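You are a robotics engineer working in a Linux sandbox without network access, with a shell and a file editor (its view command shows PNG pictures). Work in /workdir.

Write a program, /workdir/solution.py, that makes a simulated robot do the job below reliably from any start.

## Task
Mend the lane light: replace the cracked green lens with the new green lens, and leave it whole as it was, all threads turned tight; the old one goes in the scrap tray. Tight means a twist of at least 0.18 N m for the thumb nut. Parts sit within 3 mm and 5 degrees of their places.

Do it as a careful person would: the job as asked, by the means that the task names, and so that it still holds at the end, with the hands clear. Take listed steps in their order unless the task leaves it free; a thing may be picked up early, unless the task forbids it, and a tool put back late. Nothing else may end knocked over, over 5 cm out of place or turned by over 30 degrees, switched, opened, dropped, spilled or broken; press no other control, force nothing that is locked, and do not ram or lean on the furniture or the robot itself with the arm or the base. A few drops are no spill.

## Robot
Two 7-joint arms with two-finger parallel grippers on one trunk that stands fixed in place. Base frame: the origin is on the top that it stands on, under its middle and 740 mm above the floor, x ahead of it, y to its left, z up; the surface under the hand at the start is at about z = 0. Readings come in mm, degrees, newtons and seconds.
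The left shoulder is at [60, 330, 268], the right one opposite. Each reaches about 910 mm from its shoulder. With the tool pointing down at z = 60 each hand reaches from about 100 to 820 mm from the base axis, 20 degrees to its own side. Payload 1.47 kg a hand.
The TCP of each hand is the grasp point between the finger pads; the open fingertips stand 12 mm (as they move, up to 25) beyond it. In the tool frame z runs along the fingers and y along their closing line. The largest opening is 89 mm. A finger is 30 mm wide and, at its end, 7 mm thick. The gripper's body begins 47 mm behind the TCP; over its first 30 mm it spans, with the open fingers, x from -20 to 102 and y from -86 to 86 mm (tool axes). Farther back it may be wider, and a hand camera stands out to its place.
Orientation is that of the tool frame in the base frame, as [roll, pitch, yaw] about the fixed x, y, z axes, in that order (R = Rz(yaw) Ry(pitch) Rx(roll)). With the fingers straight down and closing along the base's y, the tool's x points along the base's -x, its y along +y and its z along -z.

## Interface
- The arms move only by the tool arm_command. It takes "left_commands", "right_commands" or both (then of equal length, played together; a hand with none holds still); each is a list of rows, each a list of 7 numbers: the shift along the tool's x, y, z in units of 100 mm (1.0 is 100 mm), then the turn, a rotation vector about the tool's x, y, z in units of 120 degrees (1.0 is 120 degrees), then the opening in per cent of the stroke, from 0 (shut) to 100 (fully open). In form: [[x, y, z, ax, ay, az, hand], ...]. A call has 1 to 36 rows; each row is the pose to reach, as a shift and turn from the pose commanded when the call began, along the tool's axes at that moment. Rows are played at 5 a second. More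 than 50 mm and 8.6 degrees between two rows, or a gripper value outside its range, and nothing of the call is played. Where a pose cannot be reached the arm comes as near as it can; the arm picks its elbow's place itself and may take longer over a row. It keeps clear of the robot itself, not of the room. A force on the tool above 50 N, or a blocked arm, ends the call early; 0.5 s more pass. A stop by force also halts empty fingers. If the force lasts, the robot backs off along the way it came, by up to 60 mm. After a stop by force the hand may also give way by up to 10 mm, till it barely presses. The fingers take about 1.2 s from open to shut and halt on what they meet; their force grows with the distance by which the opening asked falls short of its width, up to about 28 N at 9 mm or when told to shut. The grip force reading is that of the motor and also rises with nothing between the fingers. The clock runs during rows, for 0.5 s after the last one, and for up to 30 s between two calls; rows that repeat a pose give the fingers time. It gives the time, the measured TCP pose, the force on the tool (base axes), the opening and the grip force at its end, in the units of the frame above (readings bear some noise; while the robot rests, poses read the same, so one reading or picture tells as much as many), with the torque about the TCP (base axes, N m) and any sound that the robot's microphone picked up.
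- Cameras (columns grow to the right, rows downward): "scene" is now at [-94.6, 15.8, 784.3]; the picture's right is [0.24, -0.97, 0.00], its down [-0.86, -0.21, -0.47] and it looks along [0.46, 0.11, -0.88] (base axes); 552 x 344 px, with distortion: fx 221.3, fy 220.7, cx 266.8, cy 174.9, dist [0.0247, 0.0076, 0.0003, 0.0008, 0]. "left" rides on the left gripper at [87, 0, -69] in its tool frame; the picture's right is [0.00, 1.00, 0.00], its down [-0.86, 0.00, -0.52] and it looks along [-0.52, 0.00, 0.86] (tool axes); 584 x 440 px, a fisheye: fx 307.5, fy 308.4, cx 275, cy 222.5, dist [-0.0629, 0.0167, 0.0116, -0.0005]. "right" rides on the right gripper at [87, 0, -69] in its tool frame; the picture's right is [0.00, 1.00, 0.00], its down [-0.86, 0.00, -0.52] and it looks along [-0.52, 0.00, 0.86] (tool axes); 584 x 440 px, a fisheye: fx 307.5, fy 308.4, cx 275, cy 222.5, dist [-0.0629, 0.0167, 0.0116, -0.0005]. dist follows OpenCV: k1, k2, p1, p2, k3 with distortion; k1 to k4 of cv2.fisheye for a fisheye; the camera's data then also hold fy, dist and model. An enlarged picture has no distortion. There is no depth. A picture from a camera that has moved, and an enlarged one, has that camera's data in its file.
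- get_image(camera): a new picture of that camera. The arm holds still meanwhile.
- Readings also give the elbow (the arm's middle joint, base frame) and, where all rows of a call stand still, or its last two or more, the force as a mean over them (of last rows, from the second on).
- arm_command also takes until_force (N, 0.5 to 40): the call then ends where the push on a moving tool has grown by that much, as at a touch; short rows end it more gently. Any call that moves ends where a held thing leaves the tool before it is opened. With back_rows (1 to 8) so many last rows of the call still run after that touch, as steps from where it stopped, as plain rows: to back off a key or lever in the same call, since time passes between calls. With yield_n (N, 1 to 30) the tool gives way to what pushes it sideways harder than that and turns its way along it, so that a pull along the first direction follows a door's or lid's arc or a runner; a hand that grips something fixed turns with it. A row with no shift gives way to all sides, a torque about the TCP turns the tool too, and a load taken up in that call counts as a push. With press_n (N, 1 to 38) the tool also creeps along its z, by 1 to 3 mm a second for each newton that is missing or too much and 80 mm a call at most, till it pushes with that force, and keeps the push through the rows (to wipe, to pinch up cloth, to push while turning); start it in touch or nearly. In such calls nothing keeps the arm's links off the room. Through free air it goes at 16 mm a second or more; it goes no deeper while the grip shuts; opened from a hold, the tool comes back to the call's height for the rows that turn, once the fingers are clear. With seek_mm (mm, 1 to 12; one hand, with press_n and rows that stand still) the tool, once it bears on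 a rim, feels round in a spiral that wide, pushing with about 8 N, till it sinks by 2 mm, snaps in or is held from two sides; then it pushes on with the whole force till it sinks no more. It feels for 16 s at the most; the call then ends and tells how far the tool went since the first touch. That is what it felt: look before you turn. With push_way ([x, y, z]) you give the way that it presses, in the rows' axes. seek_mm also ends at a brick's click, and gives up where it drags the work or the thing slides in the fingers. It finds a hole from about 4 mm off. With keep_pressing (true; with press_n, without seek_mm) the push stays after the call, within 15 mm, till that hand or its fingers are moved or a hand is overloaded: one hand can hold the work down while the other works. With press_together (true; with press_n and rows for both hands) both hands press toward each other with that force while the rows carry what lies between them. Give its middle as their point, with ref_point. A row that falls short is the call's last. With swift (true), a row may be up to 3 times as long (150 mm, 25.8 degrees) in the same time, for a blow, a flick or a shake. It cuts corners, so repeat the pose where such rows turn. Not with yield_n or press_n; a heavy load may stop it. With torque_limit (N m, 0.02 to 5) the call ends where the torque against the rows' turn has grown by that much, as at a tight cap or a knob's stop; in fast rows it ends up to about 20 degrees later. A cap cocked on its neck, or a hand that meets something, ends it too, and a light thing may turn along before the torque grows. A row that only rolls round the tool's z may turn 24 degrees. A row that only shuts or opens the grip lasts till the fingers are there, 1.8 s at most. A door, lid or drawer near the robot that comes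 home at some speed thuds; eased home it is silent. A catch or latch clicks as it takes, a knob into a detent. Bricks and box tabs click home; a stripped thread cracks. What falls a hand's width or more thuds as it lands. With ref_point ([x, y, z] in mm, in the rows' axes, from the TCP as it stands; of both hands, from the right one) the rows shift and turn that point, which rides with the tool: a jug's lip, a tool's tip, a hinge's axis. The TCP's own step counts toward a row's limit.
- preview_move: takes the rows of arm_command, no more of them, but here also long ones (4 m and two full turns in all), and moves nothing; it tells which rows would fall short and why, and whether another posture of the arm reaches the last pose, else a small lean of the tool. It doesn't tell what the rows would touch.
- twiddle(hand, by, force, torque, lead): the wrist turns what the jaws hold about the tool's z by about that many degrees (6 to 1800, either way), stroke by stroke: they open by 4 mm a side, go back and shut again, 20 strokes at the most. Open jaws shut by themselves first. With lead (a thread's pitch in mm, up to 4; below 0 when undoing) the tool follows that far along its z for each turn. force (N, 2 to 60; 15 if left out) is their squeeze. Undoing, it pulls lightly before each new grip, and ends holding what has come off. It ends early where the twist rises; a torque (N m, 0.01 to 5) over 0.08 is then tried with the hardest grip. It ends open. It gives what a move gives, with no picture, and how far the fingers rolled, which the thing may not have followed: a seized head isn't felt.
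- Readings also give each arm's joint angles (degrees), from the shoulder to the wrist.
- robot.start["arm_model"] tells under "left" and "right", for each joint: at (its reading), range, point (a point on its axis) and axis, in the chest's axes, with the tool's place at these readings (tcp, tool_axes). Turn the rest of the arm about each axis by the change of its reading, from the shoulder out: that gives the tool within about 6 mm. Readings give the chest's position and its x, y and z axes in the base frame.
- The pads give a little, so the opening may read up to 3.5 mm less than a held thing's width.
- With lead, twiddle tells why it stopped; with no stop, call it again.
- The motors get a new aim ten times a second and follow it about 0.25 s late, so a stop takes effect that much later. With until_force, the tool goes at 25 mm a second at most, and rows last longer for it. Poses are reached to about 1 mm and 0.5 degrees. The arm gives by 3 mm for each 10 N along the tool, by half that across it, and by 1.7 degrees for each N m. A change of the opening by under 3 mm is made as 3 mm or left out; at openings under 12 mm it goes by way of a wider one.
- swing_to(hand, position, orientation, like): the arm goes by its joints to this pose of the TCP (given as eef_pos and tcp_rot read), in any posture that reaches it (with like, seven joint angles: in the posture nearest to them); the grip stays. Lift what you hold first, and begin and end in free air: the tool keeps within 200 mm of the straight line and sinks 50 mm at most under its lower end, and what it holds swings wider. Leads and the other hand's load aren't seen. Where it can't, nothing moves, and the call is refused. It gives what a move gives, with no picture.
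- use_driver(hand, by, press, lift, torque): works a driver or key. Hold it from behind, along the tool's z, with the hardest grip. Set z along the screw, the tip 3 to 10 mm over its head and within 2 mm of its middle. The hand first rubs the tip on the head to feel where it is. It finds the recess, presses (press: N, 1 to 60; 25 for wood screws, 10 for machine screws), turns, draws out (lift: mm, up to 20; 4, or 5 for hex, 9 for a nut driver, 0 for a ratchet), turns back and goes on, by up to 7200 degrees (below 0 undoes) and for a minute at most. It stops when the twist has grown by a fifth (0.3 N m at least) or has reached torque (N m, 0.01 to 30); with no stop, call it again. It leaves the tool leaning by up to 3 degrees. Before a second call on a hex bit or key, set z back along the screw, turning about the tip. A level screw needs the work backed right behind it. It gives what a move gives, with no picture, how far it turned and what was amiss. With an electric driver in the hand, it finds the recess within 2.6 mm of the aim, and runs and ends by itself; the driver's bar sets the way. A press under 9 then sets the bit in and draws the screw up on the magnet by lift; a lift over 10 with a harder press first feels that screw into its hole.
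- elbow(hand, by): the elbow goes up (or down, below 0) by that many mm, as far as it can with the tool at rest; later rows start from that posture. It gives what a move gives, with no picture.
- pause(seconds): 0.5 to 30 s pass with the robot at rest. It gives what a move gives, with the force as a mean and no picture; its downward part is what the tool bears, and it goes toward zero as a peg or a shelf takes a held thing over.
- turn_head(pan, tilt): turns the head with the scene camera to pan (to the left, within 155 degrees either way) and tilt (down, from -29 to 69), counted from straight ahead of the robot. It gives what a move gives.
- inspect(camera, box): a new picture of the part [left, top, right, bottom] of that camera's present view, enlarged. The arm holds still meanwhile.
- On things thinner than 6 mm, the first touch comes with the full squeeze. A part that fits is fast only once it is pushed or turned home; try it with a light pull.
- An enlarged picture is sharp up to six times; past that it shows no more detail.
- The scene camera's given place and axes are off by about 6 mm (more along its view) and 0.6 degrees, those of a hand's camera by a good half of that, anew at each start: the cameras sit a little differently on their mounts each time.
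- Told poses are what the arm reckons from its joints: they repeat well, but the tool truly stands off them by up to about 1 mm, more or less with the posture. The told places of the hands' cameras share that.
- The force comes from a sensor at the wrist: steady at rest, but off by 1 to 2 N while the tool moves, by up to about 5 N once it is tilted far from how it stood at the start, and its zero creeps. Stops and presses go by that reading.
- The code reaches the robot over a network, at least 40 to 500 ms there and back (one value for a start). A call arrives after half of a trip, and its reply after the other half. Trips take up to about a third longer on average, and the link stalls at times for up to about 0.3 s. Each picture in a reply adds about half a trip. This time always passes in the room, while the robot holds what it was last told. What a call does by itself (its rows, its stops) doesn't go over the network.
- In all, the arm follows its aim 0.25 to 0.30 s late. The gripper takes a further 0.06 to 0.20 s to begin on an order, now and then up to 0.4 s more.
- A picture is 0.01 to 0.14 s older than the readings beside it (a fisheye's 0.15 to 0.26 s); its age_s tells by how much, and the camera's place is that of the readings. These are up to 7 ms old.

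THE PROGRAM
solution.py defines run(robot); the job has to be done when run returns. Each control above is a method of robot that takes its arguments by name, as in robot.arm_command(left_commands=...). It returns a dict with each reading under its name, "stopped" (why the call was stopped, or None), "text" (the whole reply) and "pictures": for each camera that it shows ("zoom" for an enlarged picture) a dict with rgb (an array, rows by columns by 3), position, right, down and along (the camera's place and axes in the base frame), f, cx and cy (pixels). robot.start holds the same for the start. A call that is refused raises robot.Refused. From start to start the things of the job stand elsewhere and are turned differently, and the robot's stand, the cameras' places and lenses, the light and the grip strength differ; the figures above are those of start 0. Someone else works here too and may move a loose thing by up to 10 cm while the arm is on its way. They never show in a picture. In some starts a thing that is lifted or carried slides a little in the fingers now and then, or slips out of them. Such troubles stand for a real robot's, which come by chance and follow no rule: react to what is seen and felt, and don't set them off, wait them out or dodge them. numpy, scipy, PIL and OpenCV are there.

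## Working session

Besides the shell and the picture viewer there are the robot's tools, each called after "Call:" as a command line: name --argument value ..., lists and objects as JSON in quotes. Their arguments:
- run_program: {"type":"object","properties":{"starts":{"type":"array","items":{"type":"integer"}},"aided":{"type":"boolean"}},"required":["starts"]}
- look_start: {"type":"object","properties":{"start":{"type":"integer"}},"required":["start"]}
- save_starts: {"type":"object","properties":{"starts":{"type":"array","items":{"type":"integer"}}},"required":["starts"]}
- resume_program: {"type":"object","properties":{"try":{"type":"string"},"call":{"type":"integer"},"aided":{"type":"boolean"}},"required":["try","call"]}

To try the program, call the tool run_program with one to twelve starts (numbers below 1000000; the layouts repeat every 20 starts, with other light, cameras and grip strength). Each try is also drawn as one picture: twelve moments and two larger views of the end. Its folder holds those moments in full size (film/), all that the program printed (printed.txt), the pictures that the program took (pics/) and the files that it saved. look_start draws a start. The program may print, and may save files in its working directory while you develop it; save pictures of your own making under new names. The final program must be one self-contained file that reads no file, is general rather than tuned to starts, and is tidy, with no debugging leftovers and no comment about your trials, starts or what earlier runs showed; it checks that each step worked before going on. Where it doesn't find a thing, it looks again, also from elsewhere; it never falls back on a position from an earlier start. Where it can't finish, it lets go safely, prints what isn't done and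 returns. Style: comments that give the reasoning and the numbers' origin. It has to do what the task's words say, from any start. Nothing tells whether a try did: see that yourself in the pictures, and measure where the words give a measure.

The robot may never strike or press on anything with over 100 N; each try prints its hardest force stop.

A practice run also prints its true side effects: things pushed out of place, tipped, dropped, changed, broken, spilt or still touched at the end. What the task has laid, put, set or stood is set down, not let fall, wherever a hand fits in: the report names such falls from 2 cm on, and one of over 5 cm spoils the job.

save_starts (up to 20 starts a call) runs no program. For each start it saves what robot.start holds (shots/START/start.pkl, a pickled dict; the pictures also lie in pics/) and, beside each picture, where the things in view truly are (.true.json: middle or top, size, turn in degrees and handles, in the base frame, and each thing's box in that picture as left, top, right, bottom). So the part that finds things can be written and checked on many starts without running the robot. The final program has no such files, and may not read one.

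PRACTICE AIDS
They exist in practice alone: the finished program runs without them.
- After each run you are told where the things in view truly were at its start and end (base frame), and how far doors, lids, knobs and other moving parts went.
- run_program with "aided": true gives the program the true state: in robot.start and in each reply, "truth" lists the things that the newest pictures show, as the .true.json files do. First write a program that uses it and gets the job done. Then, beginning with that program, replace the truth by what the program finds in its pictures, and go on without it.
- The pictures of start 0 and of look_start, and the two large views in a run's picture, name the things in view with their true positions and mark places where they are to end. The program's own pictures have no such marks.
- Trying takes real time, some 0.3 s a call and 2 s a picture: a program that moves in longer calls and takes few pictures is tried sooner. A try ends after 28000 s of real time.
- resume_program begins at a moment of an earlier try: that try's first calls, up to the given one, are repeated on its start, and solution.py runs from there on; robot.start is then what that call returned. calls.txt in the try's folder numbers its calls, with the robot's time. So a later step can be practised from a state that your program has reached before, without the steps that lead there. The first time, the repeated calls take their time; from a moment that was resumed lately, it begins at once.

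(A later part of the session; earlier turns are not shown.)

```bash
cd /workdir && ls -la . src dev runs && cat src/a_head.py src/b_vision.py
```

```text
.:
total 40
drwxr-xr-x  8 agent agent 4096 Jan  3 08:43 .
drwxr-xr-x 22 root  root  4096 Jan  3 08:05 ..
drwxr-xr-x  2 agent agent 4096 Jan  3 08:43 dev
drwxr-xr-x  2 agent agent 4096 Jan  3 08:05 pics
drwxr-xr-x  9 agent agent 4096 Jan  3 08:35 runs
drwxr-xr-x 22 agent agent 4096 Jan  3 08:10 shots
-rw-r--r--  1 agent agent 5590 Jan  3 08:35 solution.py
drwxr-xr-x  2 agent agent 4096 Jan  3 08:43 src
drwxr-xr-x  3 agent agent 4096 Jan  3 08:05 start0

dev:
total 9748
drwxr-xr-x 2 agent agent    4096 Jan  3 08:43 .
drwxr-xr-x 8 agent agent    4096 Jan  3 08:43 ..
-rw-r--r-- 1 agent agent    1365 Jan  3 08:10 e1.py
-rw-r--r-- 1 agent agent    1176 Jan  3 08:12 e2.py
-rw-r--r-- 1 agent agent     853 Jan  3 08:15 e3.py
-rw-r--r-- 1 agent agent    2068 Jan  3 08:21 e4.py
-rw-r--r-- 1 agent agent    2876 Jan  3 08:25 e5.py
-rw-r--r-- 1 agent agent    1449 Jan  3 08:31 e6.py
-rw-r--r-- 1 agent agent    1580 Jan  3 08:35 e7.py
-rw-r--r-- 1 agent agent    2225 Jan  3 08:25 geo.py
-rw-r--r-- 1 agent agent    2353 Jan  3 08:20 kin0.py
-rw-r--r-- 1 agent agent    4010 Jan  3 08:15 lib0.py
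-rw-r--r-- 1 agent agent     541 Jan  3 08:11 m.py
-rw-r--r-- 1 agent agent     669 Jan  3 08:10 mont.py
-rw-r--r-- 1 agent agent 2736485 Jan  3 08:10 scene0.png
-rw-r--r-- 1 agent agent 2708189 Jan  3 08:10 scene1.png
-rw-r--r-- 1 agent agent    1082 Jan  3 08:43 t_survey.py
-rw-r--r-- 1 agent agent 2098870 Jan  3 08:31 v.png
-rw-r--r-- 1 agent agent 2366135 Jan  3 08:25 v2.png

runs:
total 36
drwxr-xr-x 9 agent agent 4096 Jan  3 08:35 .
drwxr-xr-x 8 agent agent 4096 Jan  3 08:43 ..
drwxr-xr-x 4 agent agent 4096 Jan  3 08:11 002_start0
drwxr-xr-x 4 agent agent 4096 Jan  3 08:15 003_start0
drwxr-xr-x 4 agent agent 4096 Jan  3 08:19 004_start0
drwxr-xr-x 4 agent agent 4096 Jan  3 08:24 005_start0
drwxr-xr-x 4 agent agent 4096 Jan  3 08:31 006_start0
drwxr-xr-x 4 agent agent 4096 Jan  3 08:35 007_start0
drwxr-xr-x 4 agent agent 4096 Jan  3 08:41 008_start0

src:
total 24
drwxr-xr-x 2 agent agent  4096 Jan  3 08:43 .
drwxr-xr-x 8 agent agent  4096 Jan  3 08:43 ..
-rw-r--r-- 1 agent agent  2412 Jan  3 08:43 a_head.py
-rw-r--r-- 1 agent agent 11215 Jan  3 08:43 b_vision.py
"""Mend the lane light: swap its cracked green lens for the new one.

The light is a post on a fixed plate. From below it carries a green lens, a red lens and a
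number drum, all clamped by a thumb nut. The nut, the drum and the red lens are taken off and
stood on the table, the cracked lens is set into the scrap tray, and the stack is built up
again on the new lens. One arm does the work at the post; the other one only passes things
on that the first cannot reach.

Lengths are in mm and angles in degrees, in the base frame, with the table top at z = 0.
"""
from dataclasses import dataclass

import cv2
import numpy as np
from scipy.optimize import least_squares
from scipy.spatial.transform import Rotation

UP = np.array([0.0, 0.0, 1.0])


@dataclass(frozen=True)
class Shape:
    """A ring with a bore along its axis, and the colours of its end faces and its side."""
    radius: float
    height: float
    bore: float
    face: str
    side: str


# Sizes of the product, as measured on it. The nut has twelve sides; 15.7 is its mean radius.
GREEN = Shape(28.0, 42.0, 9.5, "dark", "green")
RED = Shape(28.0, 42.0, 9.5, "dark", "red")
DRUM = Shape(28.0, 30.0, 9.5, "white", "white")
NUT = Shape(15.7, 17.0, 3.3, "dark", "dark")
STUD_TOP = 184.0
TRAY_HALF, TRAY_RIM, TRAY_FLOOR = np.array([75.0, 65.0]), 35.0, 4.0
# The leaflet is an A3 sheet that leans back on a foot.
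LEAFLET_HALF, LEAFLET_LENGTH, LEAFLET_SLOPE, LEAFLET_DEPTH = 210.0, 297.0, 62.5, 193.0


def heading(yaw):
    """Level unit vector(s) at that angle from the base's x."""
    a = np.radians(yaw)
    return np.stack([np.cos(a), np.sin(a), np.zeros_like(a)], -1)


def bearing(vector):
    return np.degrees(np.arctan2(vector[..., 1], vector[..., 0]))


def wrap(angle, period=360.0):
    return (angle + period / 2) % period - period / 2


def at_height(xy, z):
    xy = np.asarray(xy, float)[..., :2]
    return np.concatenate([xy, np.broadcast_to(z, xy.shape[:-1])[..., None]], -1)


def length(vector):
    return np.linalg.norm(vector, axis=-1)


def grid(*axes):
    return np.stack(np.meshgrid(*axes, indexing="ij"), -1).reshape(-1, len(axes))


def patch(centre, half, step):
    """A square grid of places (x, y) round a centre."""
    span = np.arange(-half, half + step / 2, step)
    return grid(centre[0] + span, centre[1] + span)


def ramp(value, low, high):
    return np.clip((value - low) / (high - low), 0.0, 1.0)


# ---------------------------------------------------------------------------------------------
# Seeing. There is no depth, so each finder tries places at known heights, projects points of
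# the thing's surface into the picture and scores the colours that it meets there.
# ---------------------------------------------------------------------------------------------

class View:
    """One picture with its camera. shift and turn correct the camera's told pose."""

    def __init__(self, picture, shift=0.0, turn=np.eye(3)):
        self.picture = picture
        self.origin = np.asarray(picture["position"], float) + shift
        self.axes = turn @ np.column_stack([picture[k] for k in ("right", "down", "along")])
        self.rgb = cv2.GaussianBlur(np.asarray(picture["rgb"], np.float32), (0, 0), 0.7) + 4.0
        self.maps = {}

    def pixels(self, points):
        """Column and row of points; far outside the picture for those the lens cannot see."""
        camera = self.picture
        x, y, z = np.moveaxis((points - self.origin) @ self.axes, -1, 0)
        across = np.hypot(x, y) + 1e-9
        angle = np.arctan2(across, z)
        if camera.get("model") == "fisheye":
            bent = angle * np.polyval([*camera["dist"][::-1], 1.0], angle ** 2)
            u, v = x / across * bent, y / across * bent
        else:
            u, v = x / np.maximum(z, 1.0), y / np.maximum(z, 1.0)
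            if camera.get("dist") is not None:
                k1, k2, p1, p2, k3 = camera["dist"]
                r2 = u * u + v * v
                gain = np.polyval([k3, k2, k1, 1.0], r2)
                u, v = (u * gain + 2 * p1 * u * v + p2 * (r2 + 2 * u * u),
                        v * gain + 2 * p2 * u * v + p1 * (r2 + 2 * v * v))
        uv = np.stack([camera["cx"] + camera["f"] * u,
                       camera["cy"] + camera.get("fy", camera["f"]) * v], -1)
        return np.where(angle[..., None] < 1.05, uv, -1e4)    # the fisheye is black past 60 deg

    def sample(self, image, points):
        """The image's values at these points; NaN outside the picture."""
        uv = self.pixels(points).astype(np.float32).reshape(-1, 2)
        rows = np.resize(uv, (len(uv) // 1024 + 1, 1024, 2))    # cv2.remap wants a modest 2-D map
        values = cv2.remap(image, rows, None, cv2.INTER_LINEAR, borderValue=(np.nan,) * 3)
        values = values.reshape(-1, *image.shape[2:])[:len(uv)]
        return values.reshape(points.shape[:-1] + image.shape[2:])

    def cast(self, points, z):
        """Where the rays through these points meet the level z."""
        rays = points - self.origin
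        return self.origin + rays * ((z - self.origin[2]) / rays[..., 2:])

    def balance(self, centre, half):
        """Make the colour maps. Light and colour cast vary, so all is measured against the
        grey table, which fills most of the square round centre."""
        seen = self.sample(self.rgb, at_height(patch(centre, half, half / 30), 0.0))
        seen = seen[np.isfinite(seen[:, 0])]
        if len(seen) < 50:
            seen = self.rgb[::8, ::8].reshape(-1, 3)
        tint = np.ptp(np.log(seen), axis=1)
        seen = seen[tint <= max(0.3, np.percentile(tint, 20))]
        bright = seen.mean(1)
        table = np.median(seen[bright >= 0.6 * np.percentile(bright, 75)], axis=0)
        r, g, b = np.moveaxis(self.rgb / table, -1, 0)
        light = (r + g + b) / 3
        # Against the table: black plastic reads 0.45, shadows 0.7 or more, the drum 1.35.
        red = ramp(r / np.maximum(g, b), 1.3, 1.8)
        green = ramp(g / np.maximum(r, b), 1.1, 1.35)
        grey = 1 - np.maximum(red, green)
        dark, white = grey * ramp(light, 0.72, 0.56), grey * ramp(light, 1.08, 1.22)
        maps = dict(light=light, red=red, green=green, dark=dark, white=white,
                    plain=grey - dark - white)
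        self.maps = {name: image.astype(np.float32) for name, image in maps.items()}
        return self

    def has(self, colour, points, unseen=0.0):
        """How much of that colour (0 to 1) each point shows."""
        return np.nan_to_num(self.sample(self.maps[colour], points), nan=unseen)

    def arc(self, centres, radius, start=0.0, end=330.0, count=12):
        """Points on level circles round centres; angle 0 is the side that faces the camera."""
        facing = bearing(self.origin - centres)[..., None]
        return centres[..., None, :] + radius * heading(facing + np.linspace(start, end, count))


def all_of(*shares):
    """Joins the shares of several tests so that one bad test spoils the whole."""
    return np.prod([np.clip(s, 0.0, 1.0) for s in shares], axis=0) ** (2.0 / len(shares))


def best_of(score, guesses, steps):
    """The best-scoring guess, polished on ever finer grids, and its score. Scores have flat
    tops, so each round takes the middle of the top."""
    best = guesses[np.argmax(score(guesses))]
    offsets = grid(*[np.linspace(-1.5, 1.5, 7) * step for step in steps])
    for scale in (1.0, 1.0, 0.5):
        near = best + scale * offsets
        scores = score(near)
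        best = near[scores >= scores.max() - 0.01].mean(0)
    return best, float(scores.max())


def ring_score(view, shape, feet):
    """How well the picture shows that part upright with its foot at these places."""
    tops, r = feet + shape.height * UP, shape.radius
    face = [view.has(shape.face, view.arc(tops, k * r)).mean(-1) for k in (0.55, 0.85)]
    beyond = 1 - view.has(shape.face, view.arc(tops, r + 4, 80, 280), 0.5).mean(-1)
    if shape is DRUM:       # its side lies in shade and looks like the table; its bore is dark
        own = 1 - view.has("white", view.arc(tops, 5.0), 1.0).mean(-1)
    elif shape is NUT:      # unlike a piece of some larger dark thing, it ends on the near side
        own = view.has("plain", view.arc(feet, r + 9, -80, 80)).mean(-1)
    else:
        own = view.has(shape.side, view.arc((feet + tops) / 2, r, -55, 55, 7)).mean(-1)
    return all_of(*face, beyond, own)


def find_ring(view, shape, places, z=0.0):
    """The foot of an upright part, searched over places that lie about 4 mm apart."""
    xy, score = best_of(lambda c: ring_score(view, shape, at_height(c, z)), places, (3, 3))
    return at_height(xy, z), score


def find_light(view, places):
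    """The axis of the whole light: dark nut on white drum on red on green."""
    def score(xy):
        def share(colour, z, radius, *span):
            return view.has(colour, view.arc(at_height(xy, z), radius, *span)).mean(-1)
        return all_of(share("dark", 187, 10), share("white", 170, 24, -110, 110),
                      share("red", 119, 28, -55, 55, 7), 2 * share("green", 77, 28, -70, 70, 9))
    return best_of(score, places, (3, 3))


def find_tray(view, places):
    """The scrap tray as (x, y, yaw): red up to its rim and not beyond it."""
    side = np.linspace(-0.8, 0.8, 5)
    outline = np.array([p for s in side for p in ((s, 1), (s, -1), (1, s), (-1, s))])

    def score(poses):
        def red(margin, z, unseen):
            local = outline * (TRAY_HALF + margin)
            points = (at_height(poses, z)[:, None] + local[:, :1] * heading(poses[:, 2:])
                      + local[:, 1:] * heading(poses[:, 2:] + 90))
            return view.has("red", points, unseen)
        # The outline in the picture is the rim on the far sides and the foot on the near ones.
        beyond = 1 - np.minimum(red(4, TRAY_RIM, 0.5), red(0, 0.0, 0.5))
        return all_of(red(-4, TRAY_RIM, 0.5).mean(-1), red(-25, TRAY_RIM, 0.5).mean(-1),
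                      beyond.mean(-1))

    redness = view.has("red", view.arc(at_height(places, TRAY_RIM), 55.0)).mean(-1)
    likely = places[np.argsort(-redness)[:200]]
    guesses = np.array([(*xy, yaw) for xy in likely for yaw in range(0, 180, 10)])
    return best_of(score, guesses, (4, 4, 4))


# The larger drawings on the leaflet and bare paper between them, as (across, up the slope) from
# the middle of its lower edge. The first entry is the middle of the dark square "from above".
LEAFLET_INK = np.array([
    (126, 67), (87, 27), (165, 27), (87, 107), (165, 107), (126, 26), (126, 108), (85, 67),
    (167, 67), (-23, 30), (-23, 65), (-23, 90), (-152, 78), (-115, 128), (-152, 161), (-51, 209),
    (50, 227), (-17, 261), (83, 261), (150, 158), (-170, 286), (-90, 286)], float)
LEAFLET_PAPER = np.array([
    (195, 30), (195, 100), (55, 30), (55, 100), (25, 70), (25, 120), (-70, 70), (-70, 115),
    (-100, 40), (-192, 70), (-160, 120), (-100, 200), (-190, 210), (0, 205), (0, 160), (100, 200),
    (195, 200), (-60, 255), (40, 262), (30, 287), (130, 287), (195, 287)], float)


def leaflet_points(poses, marks):
    """Points of the sheet, for poses (x, y, yaw) of the middle of its lower edge."""
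    slope = np.radians(LEAFLET_SLOPE)
    rise = np.cos(slope) * heading(poses[..., 2:] + 90) + np.sin(slope) * UP
    return (at_height(poses, 0.0)[..., None, :] + marks[:, :1] * heading(poses[..., 2:])
            + marks[:, 1:] * rise)


def find_leaflet(view, places):
    """The leaflet's pose, from its print. It is the one tall thing that an arm could hit."""
    def score(poses):
        ink, paper = (view.has("light", leaflet_points(poses, marks), 0.75)
                      for marks in (LEAFLET_INK, LEAFLET_PAPER))
        level = np.maximum(np.median(paper, axis=-1, keepdims=True), 0.6)
        return all_of(ramp(ink / level, 0.9, 0.55).mean(-1), ramp(paper / level, 0.6, 0.9).mean(-1))

    # Only places that could be the dark square need to be tried at every yaw.
    squares = at_height(places, leaflet_points(np.zeros(3), LEAFLET_INK[:1])[0, 2])
    darkness = (view.has("dark", view.arc(squares, 42.0)).mean(-1) + view.has("dark", squares) / 2
                - view.has("dark", view.arc(squares, 95.0)).mean(-1))
    likely = places[np.argsort(-darkness)[:300]]
    guesses = np.array([(*xy, yaw) for xy in likely for yaw in range(0, 360, 4)])
    guesses[:, :2] -= leaflet_points(guesses, LEAFLET_INK[:1])[:, 0, :2] - guesses[:, :2]
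    return best_of(score, guesses, (5, 5, 2))


def fit_rim(view, shape, top):
    """The exact middle of a level end face, from the edge of its far half, which is the half
    that stands against something else than the part's own side. None if that edge isn't round."""
    sign = 1.0 if shape.face == "dark" else -1.0
    brightness = np.log(view.rgb.max(-1))
    for window in (5.0, 2.0):
        spokes = view.arc(top, 1.0, 75, 285, 64) - top
        radii = shape.radius + np.arange(-window, window, 0.1)
        profile = view.sample(brightness, top + radii[:, None, None] * spokes)
        rise = np.nan_to_num(sign * (profile[8:] - profile[:-8]))
        peak = np.maximum(rise - 0.7 * rise.max(0), 0.0) + 1e-9
        peak *= np.abs(np.arange(len(rise))[:, None] - rise.argmax(0)) <= 8
        edge = (top + ((radii[4:-4] @ peak) / peak.sum(0))[:, None] * spokes)[rise.max(0) > 0.04]
        if len(edge) < 24:
            return None
        fit = least_squares(lambda xy: length(edge[:, :2] - xy) - shape.radius, top[:2],
                            loss="cauchy", f_scale=0.4)
        top = at_height(fit.x, top[2])
    return top if np.sum(np.abs(fit.fun) < 0.9) >= 36 else None
```

```bash
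cd /workdir && cat dev/lib0.py dev/kin0.py dev/t_survey.py dev/m.py && cat dev/e7.py
```

```text
import numpy as np, cv2, pickle, time
from scipy.spatial.transform import Rotation as Rot

def Rdown(yaw):
    # yaw = direction of tool x (camera side) in base frame, degrees
    a=np.radians(yaw)
    x=np.array([np.cos(a),np.sin(a),0.]); z=np.array([0,0,-1.])
    return np.column_stack([x,np.cross(z,x),z])

class Arm:
    def __init__(s,robot,side):
        s.r=robot; s.side=side; s.take(robot.start); s.sync(); s.grip=100*min(1,s.gap/88.8)
    def take(s,r):
        s.last=r
        s.p=np.array(r[s.side+'_eef_pos'],float)
        s.R=Rot.from_euler('xyz',r[s.side+'_tcp_rot'],degrees=True).as_matrix()
        s.gap=r[s.side+'_finger_gap']; s.F=np.array(r[s.side+'_contact_force']); s.M=np.array(r[s.side+'_moment'])
        s.q=r.get(s.side+'_joint angles')
        return r
    def sync(s):
        s.cp=s.p.copy(); s.cR=s.R.copy()
    def rows(s,p,R,grip,step=40,astep=8,hold=0):
        d=s.cR.T@(p-s.cp); rv=Rot.from_matrix(s.cR.T@R).as_rotvec(degrees=True)
        n=max(1,int(np.ceil(np.linalg.norm(d)/step)),int(np.ceil(np.linalg.norm(rv)/astep)))
        rows=[[*(d*k/n/100),*(rv*k/n/120),grip] for k in range(1,n+1)]
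        return [[float(v) for v in r] for r in rows+[rows[-1]]*hold]
    def move(s,p=None,R=None,grip=None,step=40,astep=8,hold=1,show=False,**kw):
        p=s.cp.copy() if p is None else np.array(p,float); R=s.cR.copy() if R is None else R
        if grip is not None: s.grip=grip
        while True:
            rows=s.rows(p,R,s.grip,step,astep,hold)
            part=rows[:36]
            r=s.take(s.r.arm_command(**{s.side+'_commands':part},**kw))
            s.cp=s.cp+s.cR@np.array(part[-1][:3])*100; s.cR=s.cR@Rot.from_rotvec(np.array(part[-1][3:6])*120,degrees=True).as_matrix()
            print(s.side,'t',r['t'],'p',s.p,'err',np.round(s.p-s.cp,1),'rot',r[s.side+'_tcp_rot'],'F',s.F,'M',s.M,'gap',s.gap,r[s.side+'_grip_force'],'q',s.q,'STOP' if r['stopped'] else '',r['stopped'] or '')
            if show: print(r['text'])
            if r['stopped'] or 'press_n' in kw or 'yield_n' in kw:
                s.sync(); return r
            if len(rows)<=36: return r
def save(name,pic):
    pickle.dump(pic,open(name+'.pkl','wb'))
    cv2.imwrite(name+'.png',pic['rgb'][:,:,::-1])
def project(c,P):
    P=np.atleast_2d(np.asarray(P,float))-c['position']
    x,y,z=P@c['right'],P@c['down'],P@c['along']
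    m=c.get('model')
    if m=='fisheye':
        r=np.hypot(x,y)+1e-9; t=np.arctan2(r,z); k=c['dist']
        td=t*(1+k[0]*t**2+k[1]*t**4+k[2]*t**6+k[3]*t**8); u,v=x/r*td,y/r*td
    else:
        u,v=x/z,y/z
        if m=='radial':
            k1,k2,p1,p2,k3=c['dist']; r2=u*u+v*v; g=1+k1*r2+k2*r2**2+k3*r2**3
            u,v=u*g+2*p1*u*v+p2*(r2+2*u*u), v*g+p1*(r2+2*v*v)+2*p2*u*v
    return np.stack([c['cx']+c['f']*u,c['cy']+c.get('fy',c['f'])*v],-1)
def truth(r,name):
    t=r['truth']
    if isinstance(t,dict): t=t['things']
    for x in t:
        if x['name']==name: return x
def zoom(robot,cam,pic,P,rad,name):
    P=np.array(P,float)
    pts=np.array([P+rad*np.array(d) for d in [pic['right'],-pic['right'],pic['down'],-pic['down']]])
    uv=project(pic,pts); h,w=pic['rgb'].shape[:2]
    box=[int(max(0,uv[:,0].min())),int(max(0,uv[:,1].min())),int(min(w,uv[:,0].max())),int(min(h,uv[:,1].max()))]
    r=robot.inspect(camera=cam,box=box)
    z=r['pictures']['zoom']; save(name,z)
    print(name,box,{k:(v if k!='rgb' else v.shape) for k,v in z.items()})
    return z
def short(r):
    return ' | '.join(l for l in r['text'].split('\n') if not l.startswith(('left_','chest','head')))
def pic(robot,cam,name,P=None,rad=45):
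    p=robot.get_image(camera=cam); t=p.get('truth'); p=p['pictures'][cam]; save(name,p)
    if P is not None: zoom(robot,cam,p,P,rad,name+'_z')
    if t: print(name,[(x['name'],x.get('centre'),x['yaw'],x.get('tilt')) for x in t if x['name'] not in('leaflet','scrap tray')])
def Rt(yaw,tilt):
    # fingers lean away from the camera side: camera goes below
    return Rdown(yaw)@Rot.from_euler('y',-tilt,degrees=True).as_matrix()
import pickle,numpy as np,sys
sys.path.insert(0,'dev')
from lib0 import *
np.set_printoptions(precision=1,suppress=True,linewidth=200)
d=pickle.load(open('shots/0/start.pkl','rb'))
def fk(m,q):
    R=np.eye(3);t=np.array([0,0,268.]);P=[];A=[]
    for j in range(7):
        a=np.array(m['axis'][j]);a/=np.linalg.norm(a);p=np.array(m['point'][j])
        P.append(R@p+t);A.append(R@a)
        Rj=Rot.from_rotvec(a*np.radians(q[j]-m['at'][j])).as_matrix()
        t=t+R@(p-Rj@p);R=R@Rj
    return R@np.array(m['tcp'])+t,R@np.array(m['tool_axes']).T,np.array(P),np.array(A)
for s in ['left','right']:
    m=d['arm_model'][s]
    p,R,P,A=fk(m,np.zeros(7)); print(p,R,P,A,sep='\n')
for k in (4,15):
  m=pickle.load(open(f'shots/{k}/start.pkl','rb'))['arm_model']['right']
  p,R,P,A=fk(m,np.zeros(7)); print(p,P)
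m=d['arm_model']['right']
def track(q,p1,R1):
    q=np.array(q,float);p0,R0,_,_=fk(m,q);rv=Rot.from_matrix(R1@R0.T).as_rotvec()
    for u in np.linspace(0,1,40):
        pt=p0+u*(np.array(p1)-p0);Rt_=Rot.from_rotvec(rv*u).as_matrix()@R0
        for i in range(2):
            p,R,P,A=fk(m,q)
            J=np.vstack([np.cross(A,p-P).T/1000,A.T]);e=np.r_[(pt-p)/1000,Rot.from_matrix(Rt_@R.T).as_rotvec()]
            q+=np.degrees(np.linalg.pinv(J)@e)
    return q
q=m['at']
for p,obs in [([310,30,290],[50.3,-7.9,4.7,115.2,0.6,72.6,-125.3]),([310,30,215],[49.9,-5.1,5.1,124.9,0.5,60.2,-125.2]),([310,30,290],0),([241,-131,290],[48.8,-42.3,-0.7,142.3,-0.5,79.9,-131.6]),([241,-101,140],[50.5,-28.7,1.2,159.2,0.7,49.6,-128.9])]:
    q=track(q,p,Rdown(180));print(q,obs)
q=[142.4,-34.2,-73.5,119.9,-34.3,74.2,-97.8]
for p,obs in [([200,-10,240],[130.9,-43.0,-52.0,136.1,-33.6,76.6,-83.6]),([200,-10,45],[153.4,-25.4,-92.8,150.7,-45.4,37.3,-81.0])]:
    q=track(q,p,Rdown(180));print(q,obs,fk(m,obs)[0])
for k in range(20):
    dd=pickle.load(open(f'shots/{k}/start.pkl','rb')); print(k,dd['left_joint angles'],dd['right_joint angles'],[ (round(p['f']),round(p['cx']),round(p['cy']),p['rgb'].shape[:2]) for p in dd['pictures'].values()])
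    for s in ['left','right']:
        R=Rot.from_euler('xyz',dd[s+'_tcp_rot'],degrees=True).as_matrix(); c=dd['pictures'][s]
        print('     ',R.T@(c['position']-dd[s+'_eef_pos']),np.round(R.T@c['along'],3).tolist(),np.round(R.T@c['right'],3).tolist(),end='')
    print(dd['pictures']['scene']['position'])
import pickle,json,time,sys
exec(open('src/a_head.py').read()+open('src/b_vision.py').read())
np.set_printoptions(precision=1,suppress=True,linewidth=200)
for s in map(int,sys.argv[1:]):
    d=pickle.load(open(f'shots/{s}/start.pkl','rb'))
    T={x['name']:x for c in ['scene','left','right'] for x in json.load(open(f'shots/{s}/pics/000_{c}.true.json'))['things']}
    t0=time.time()
    v=View(d['pictures']['scene']).balance([280,0],250)
    places=grid(np.arange(0,800,4.),np.arange(-750,750,4.))
    pos=lambda n:np.array(T[n].get('centre',T[n].get('top'))[:2])
    l,ls=find_light(v,places)
    far=places[length(places-l)>70]
    g,gs=find_ring(v,GREEN,far)
    t,ts=find_tray(v,places[::3]); f,fs=find_leaflet(v,places[::3])
    fe=(f[:2]+96.5*heading(f[2]+90)[:2]-pos('leaflet'),round(wrap(f[2]-T['leaflet']['yaw']))) if 'leaflet' in T else f
    print(s,'light',l-pos('thumb nut'),round(ls,2),'lens',g[:2]-pos('green lens'),round(gs,2),'tray',t[:2]-pos('scrap tray'),round(wrap(t[2]-T['scrap tray']['yaw'],180)),round(ts,2),'leaf',*fe,round(fs,2),round(time.time()-t0,1))
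import sys,cv2
sys.path.insert(0,'/workdir/dev')
from mont import mont
cols=int(sys.argv[1]); sc=float(sys.argv[2]); ims=[]
for f in sys.argv[3:]:
    rot=f.startswith('@'); f=f.lstrip('@')
    im=cv2.imread(f)
    if rot: im=im[::-1,::-1].copy()
    if sc!=1: im=cv2.resize(im,None,fx=sc,fy=sc,interpolation=cv2.INTER_AREA if sc<1 else cv2.INTER_CUBIC)
    p=f.split('/')
    cv2.putText(im,(p[1][-10:]+' ' if p[0]=='runs' else '')+p[-1][:-4],(3,14),0,0.45,(0,255,255),1)
    ims.append(im)
cv2.imwrite('/workdir/dev/v.png',mont(ims,cols))
def tr(r,n):
    t=truth(r,n); print('     truth',t and (t['centre'],t['yaw'],t['tilt']))
def extra(r):
    print('     >>',[l for l in r['text'].split('\n') if not l.startswith(('left_','chest','head','right_','t:','right joints'))])
def run(robot):
    r=robot.pause(seconds=0.5); robot.start.update(r)
    a=Arm(robot,'right'); a.grip=0
    x,y=310,30.7
    R=Rdown(180)
    def home():
        p=np.array([x,y,225.])
        a.move([a.p[0],a.p[1],p[2]],step=5,until_force=15)
        a.take(robot.swing_to(hand='right',position=list(p),orientation=list(Rot.from_matrix(R).as_euler('xyz',degrees=True)),like=a.q)); a.cp=p; a.cR=R
    def t(): 
        r=robot.inspect(camera='right',box=[200,250,350,400]); tr(r,'thumb nut')
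    for d in ([1.5,0],[0,-2],[-3,0]):
        print('=== yield',d); home(); a.move([x+d[0],y+d[1],215],step=5); t()
        a.move([x+d[0],y+d[1],197],step=1,until_force=8,yield_n=1.5,hold=0); t()
    for d in ([2,0],[0,-3],[-3,2]):
        print('=== seek',d); home(); a.move([x+d[0],y+d[1],212],step=5); t()
        r=a.move(hold=3,press_n=6,seek_mm=5); extra(r); t()
    for k in range(4):
        r=a.take(robot.twiddle(hand='right',by=1800,lead=1.0,force=20,torque=0.25)); print(short(r)); t()
        if r['stopped']: break
    a.sync(); a.move(grip=0,hold=3)
    for k in range(8):
        r=a.move(R=a.cR@Rot.from_euler('z',2,degrees=True).as_matrix(),hold=3); extra(r)
    t()
    a.move(grip=55,hold=3)
    for tq in (0.35,0.5,0.7,1.0):
        r=a.take(robot.twiddle(hand='right',by=60,lead=1.0,force=60,torque=tq)); print(tq,short(r)); t()
```

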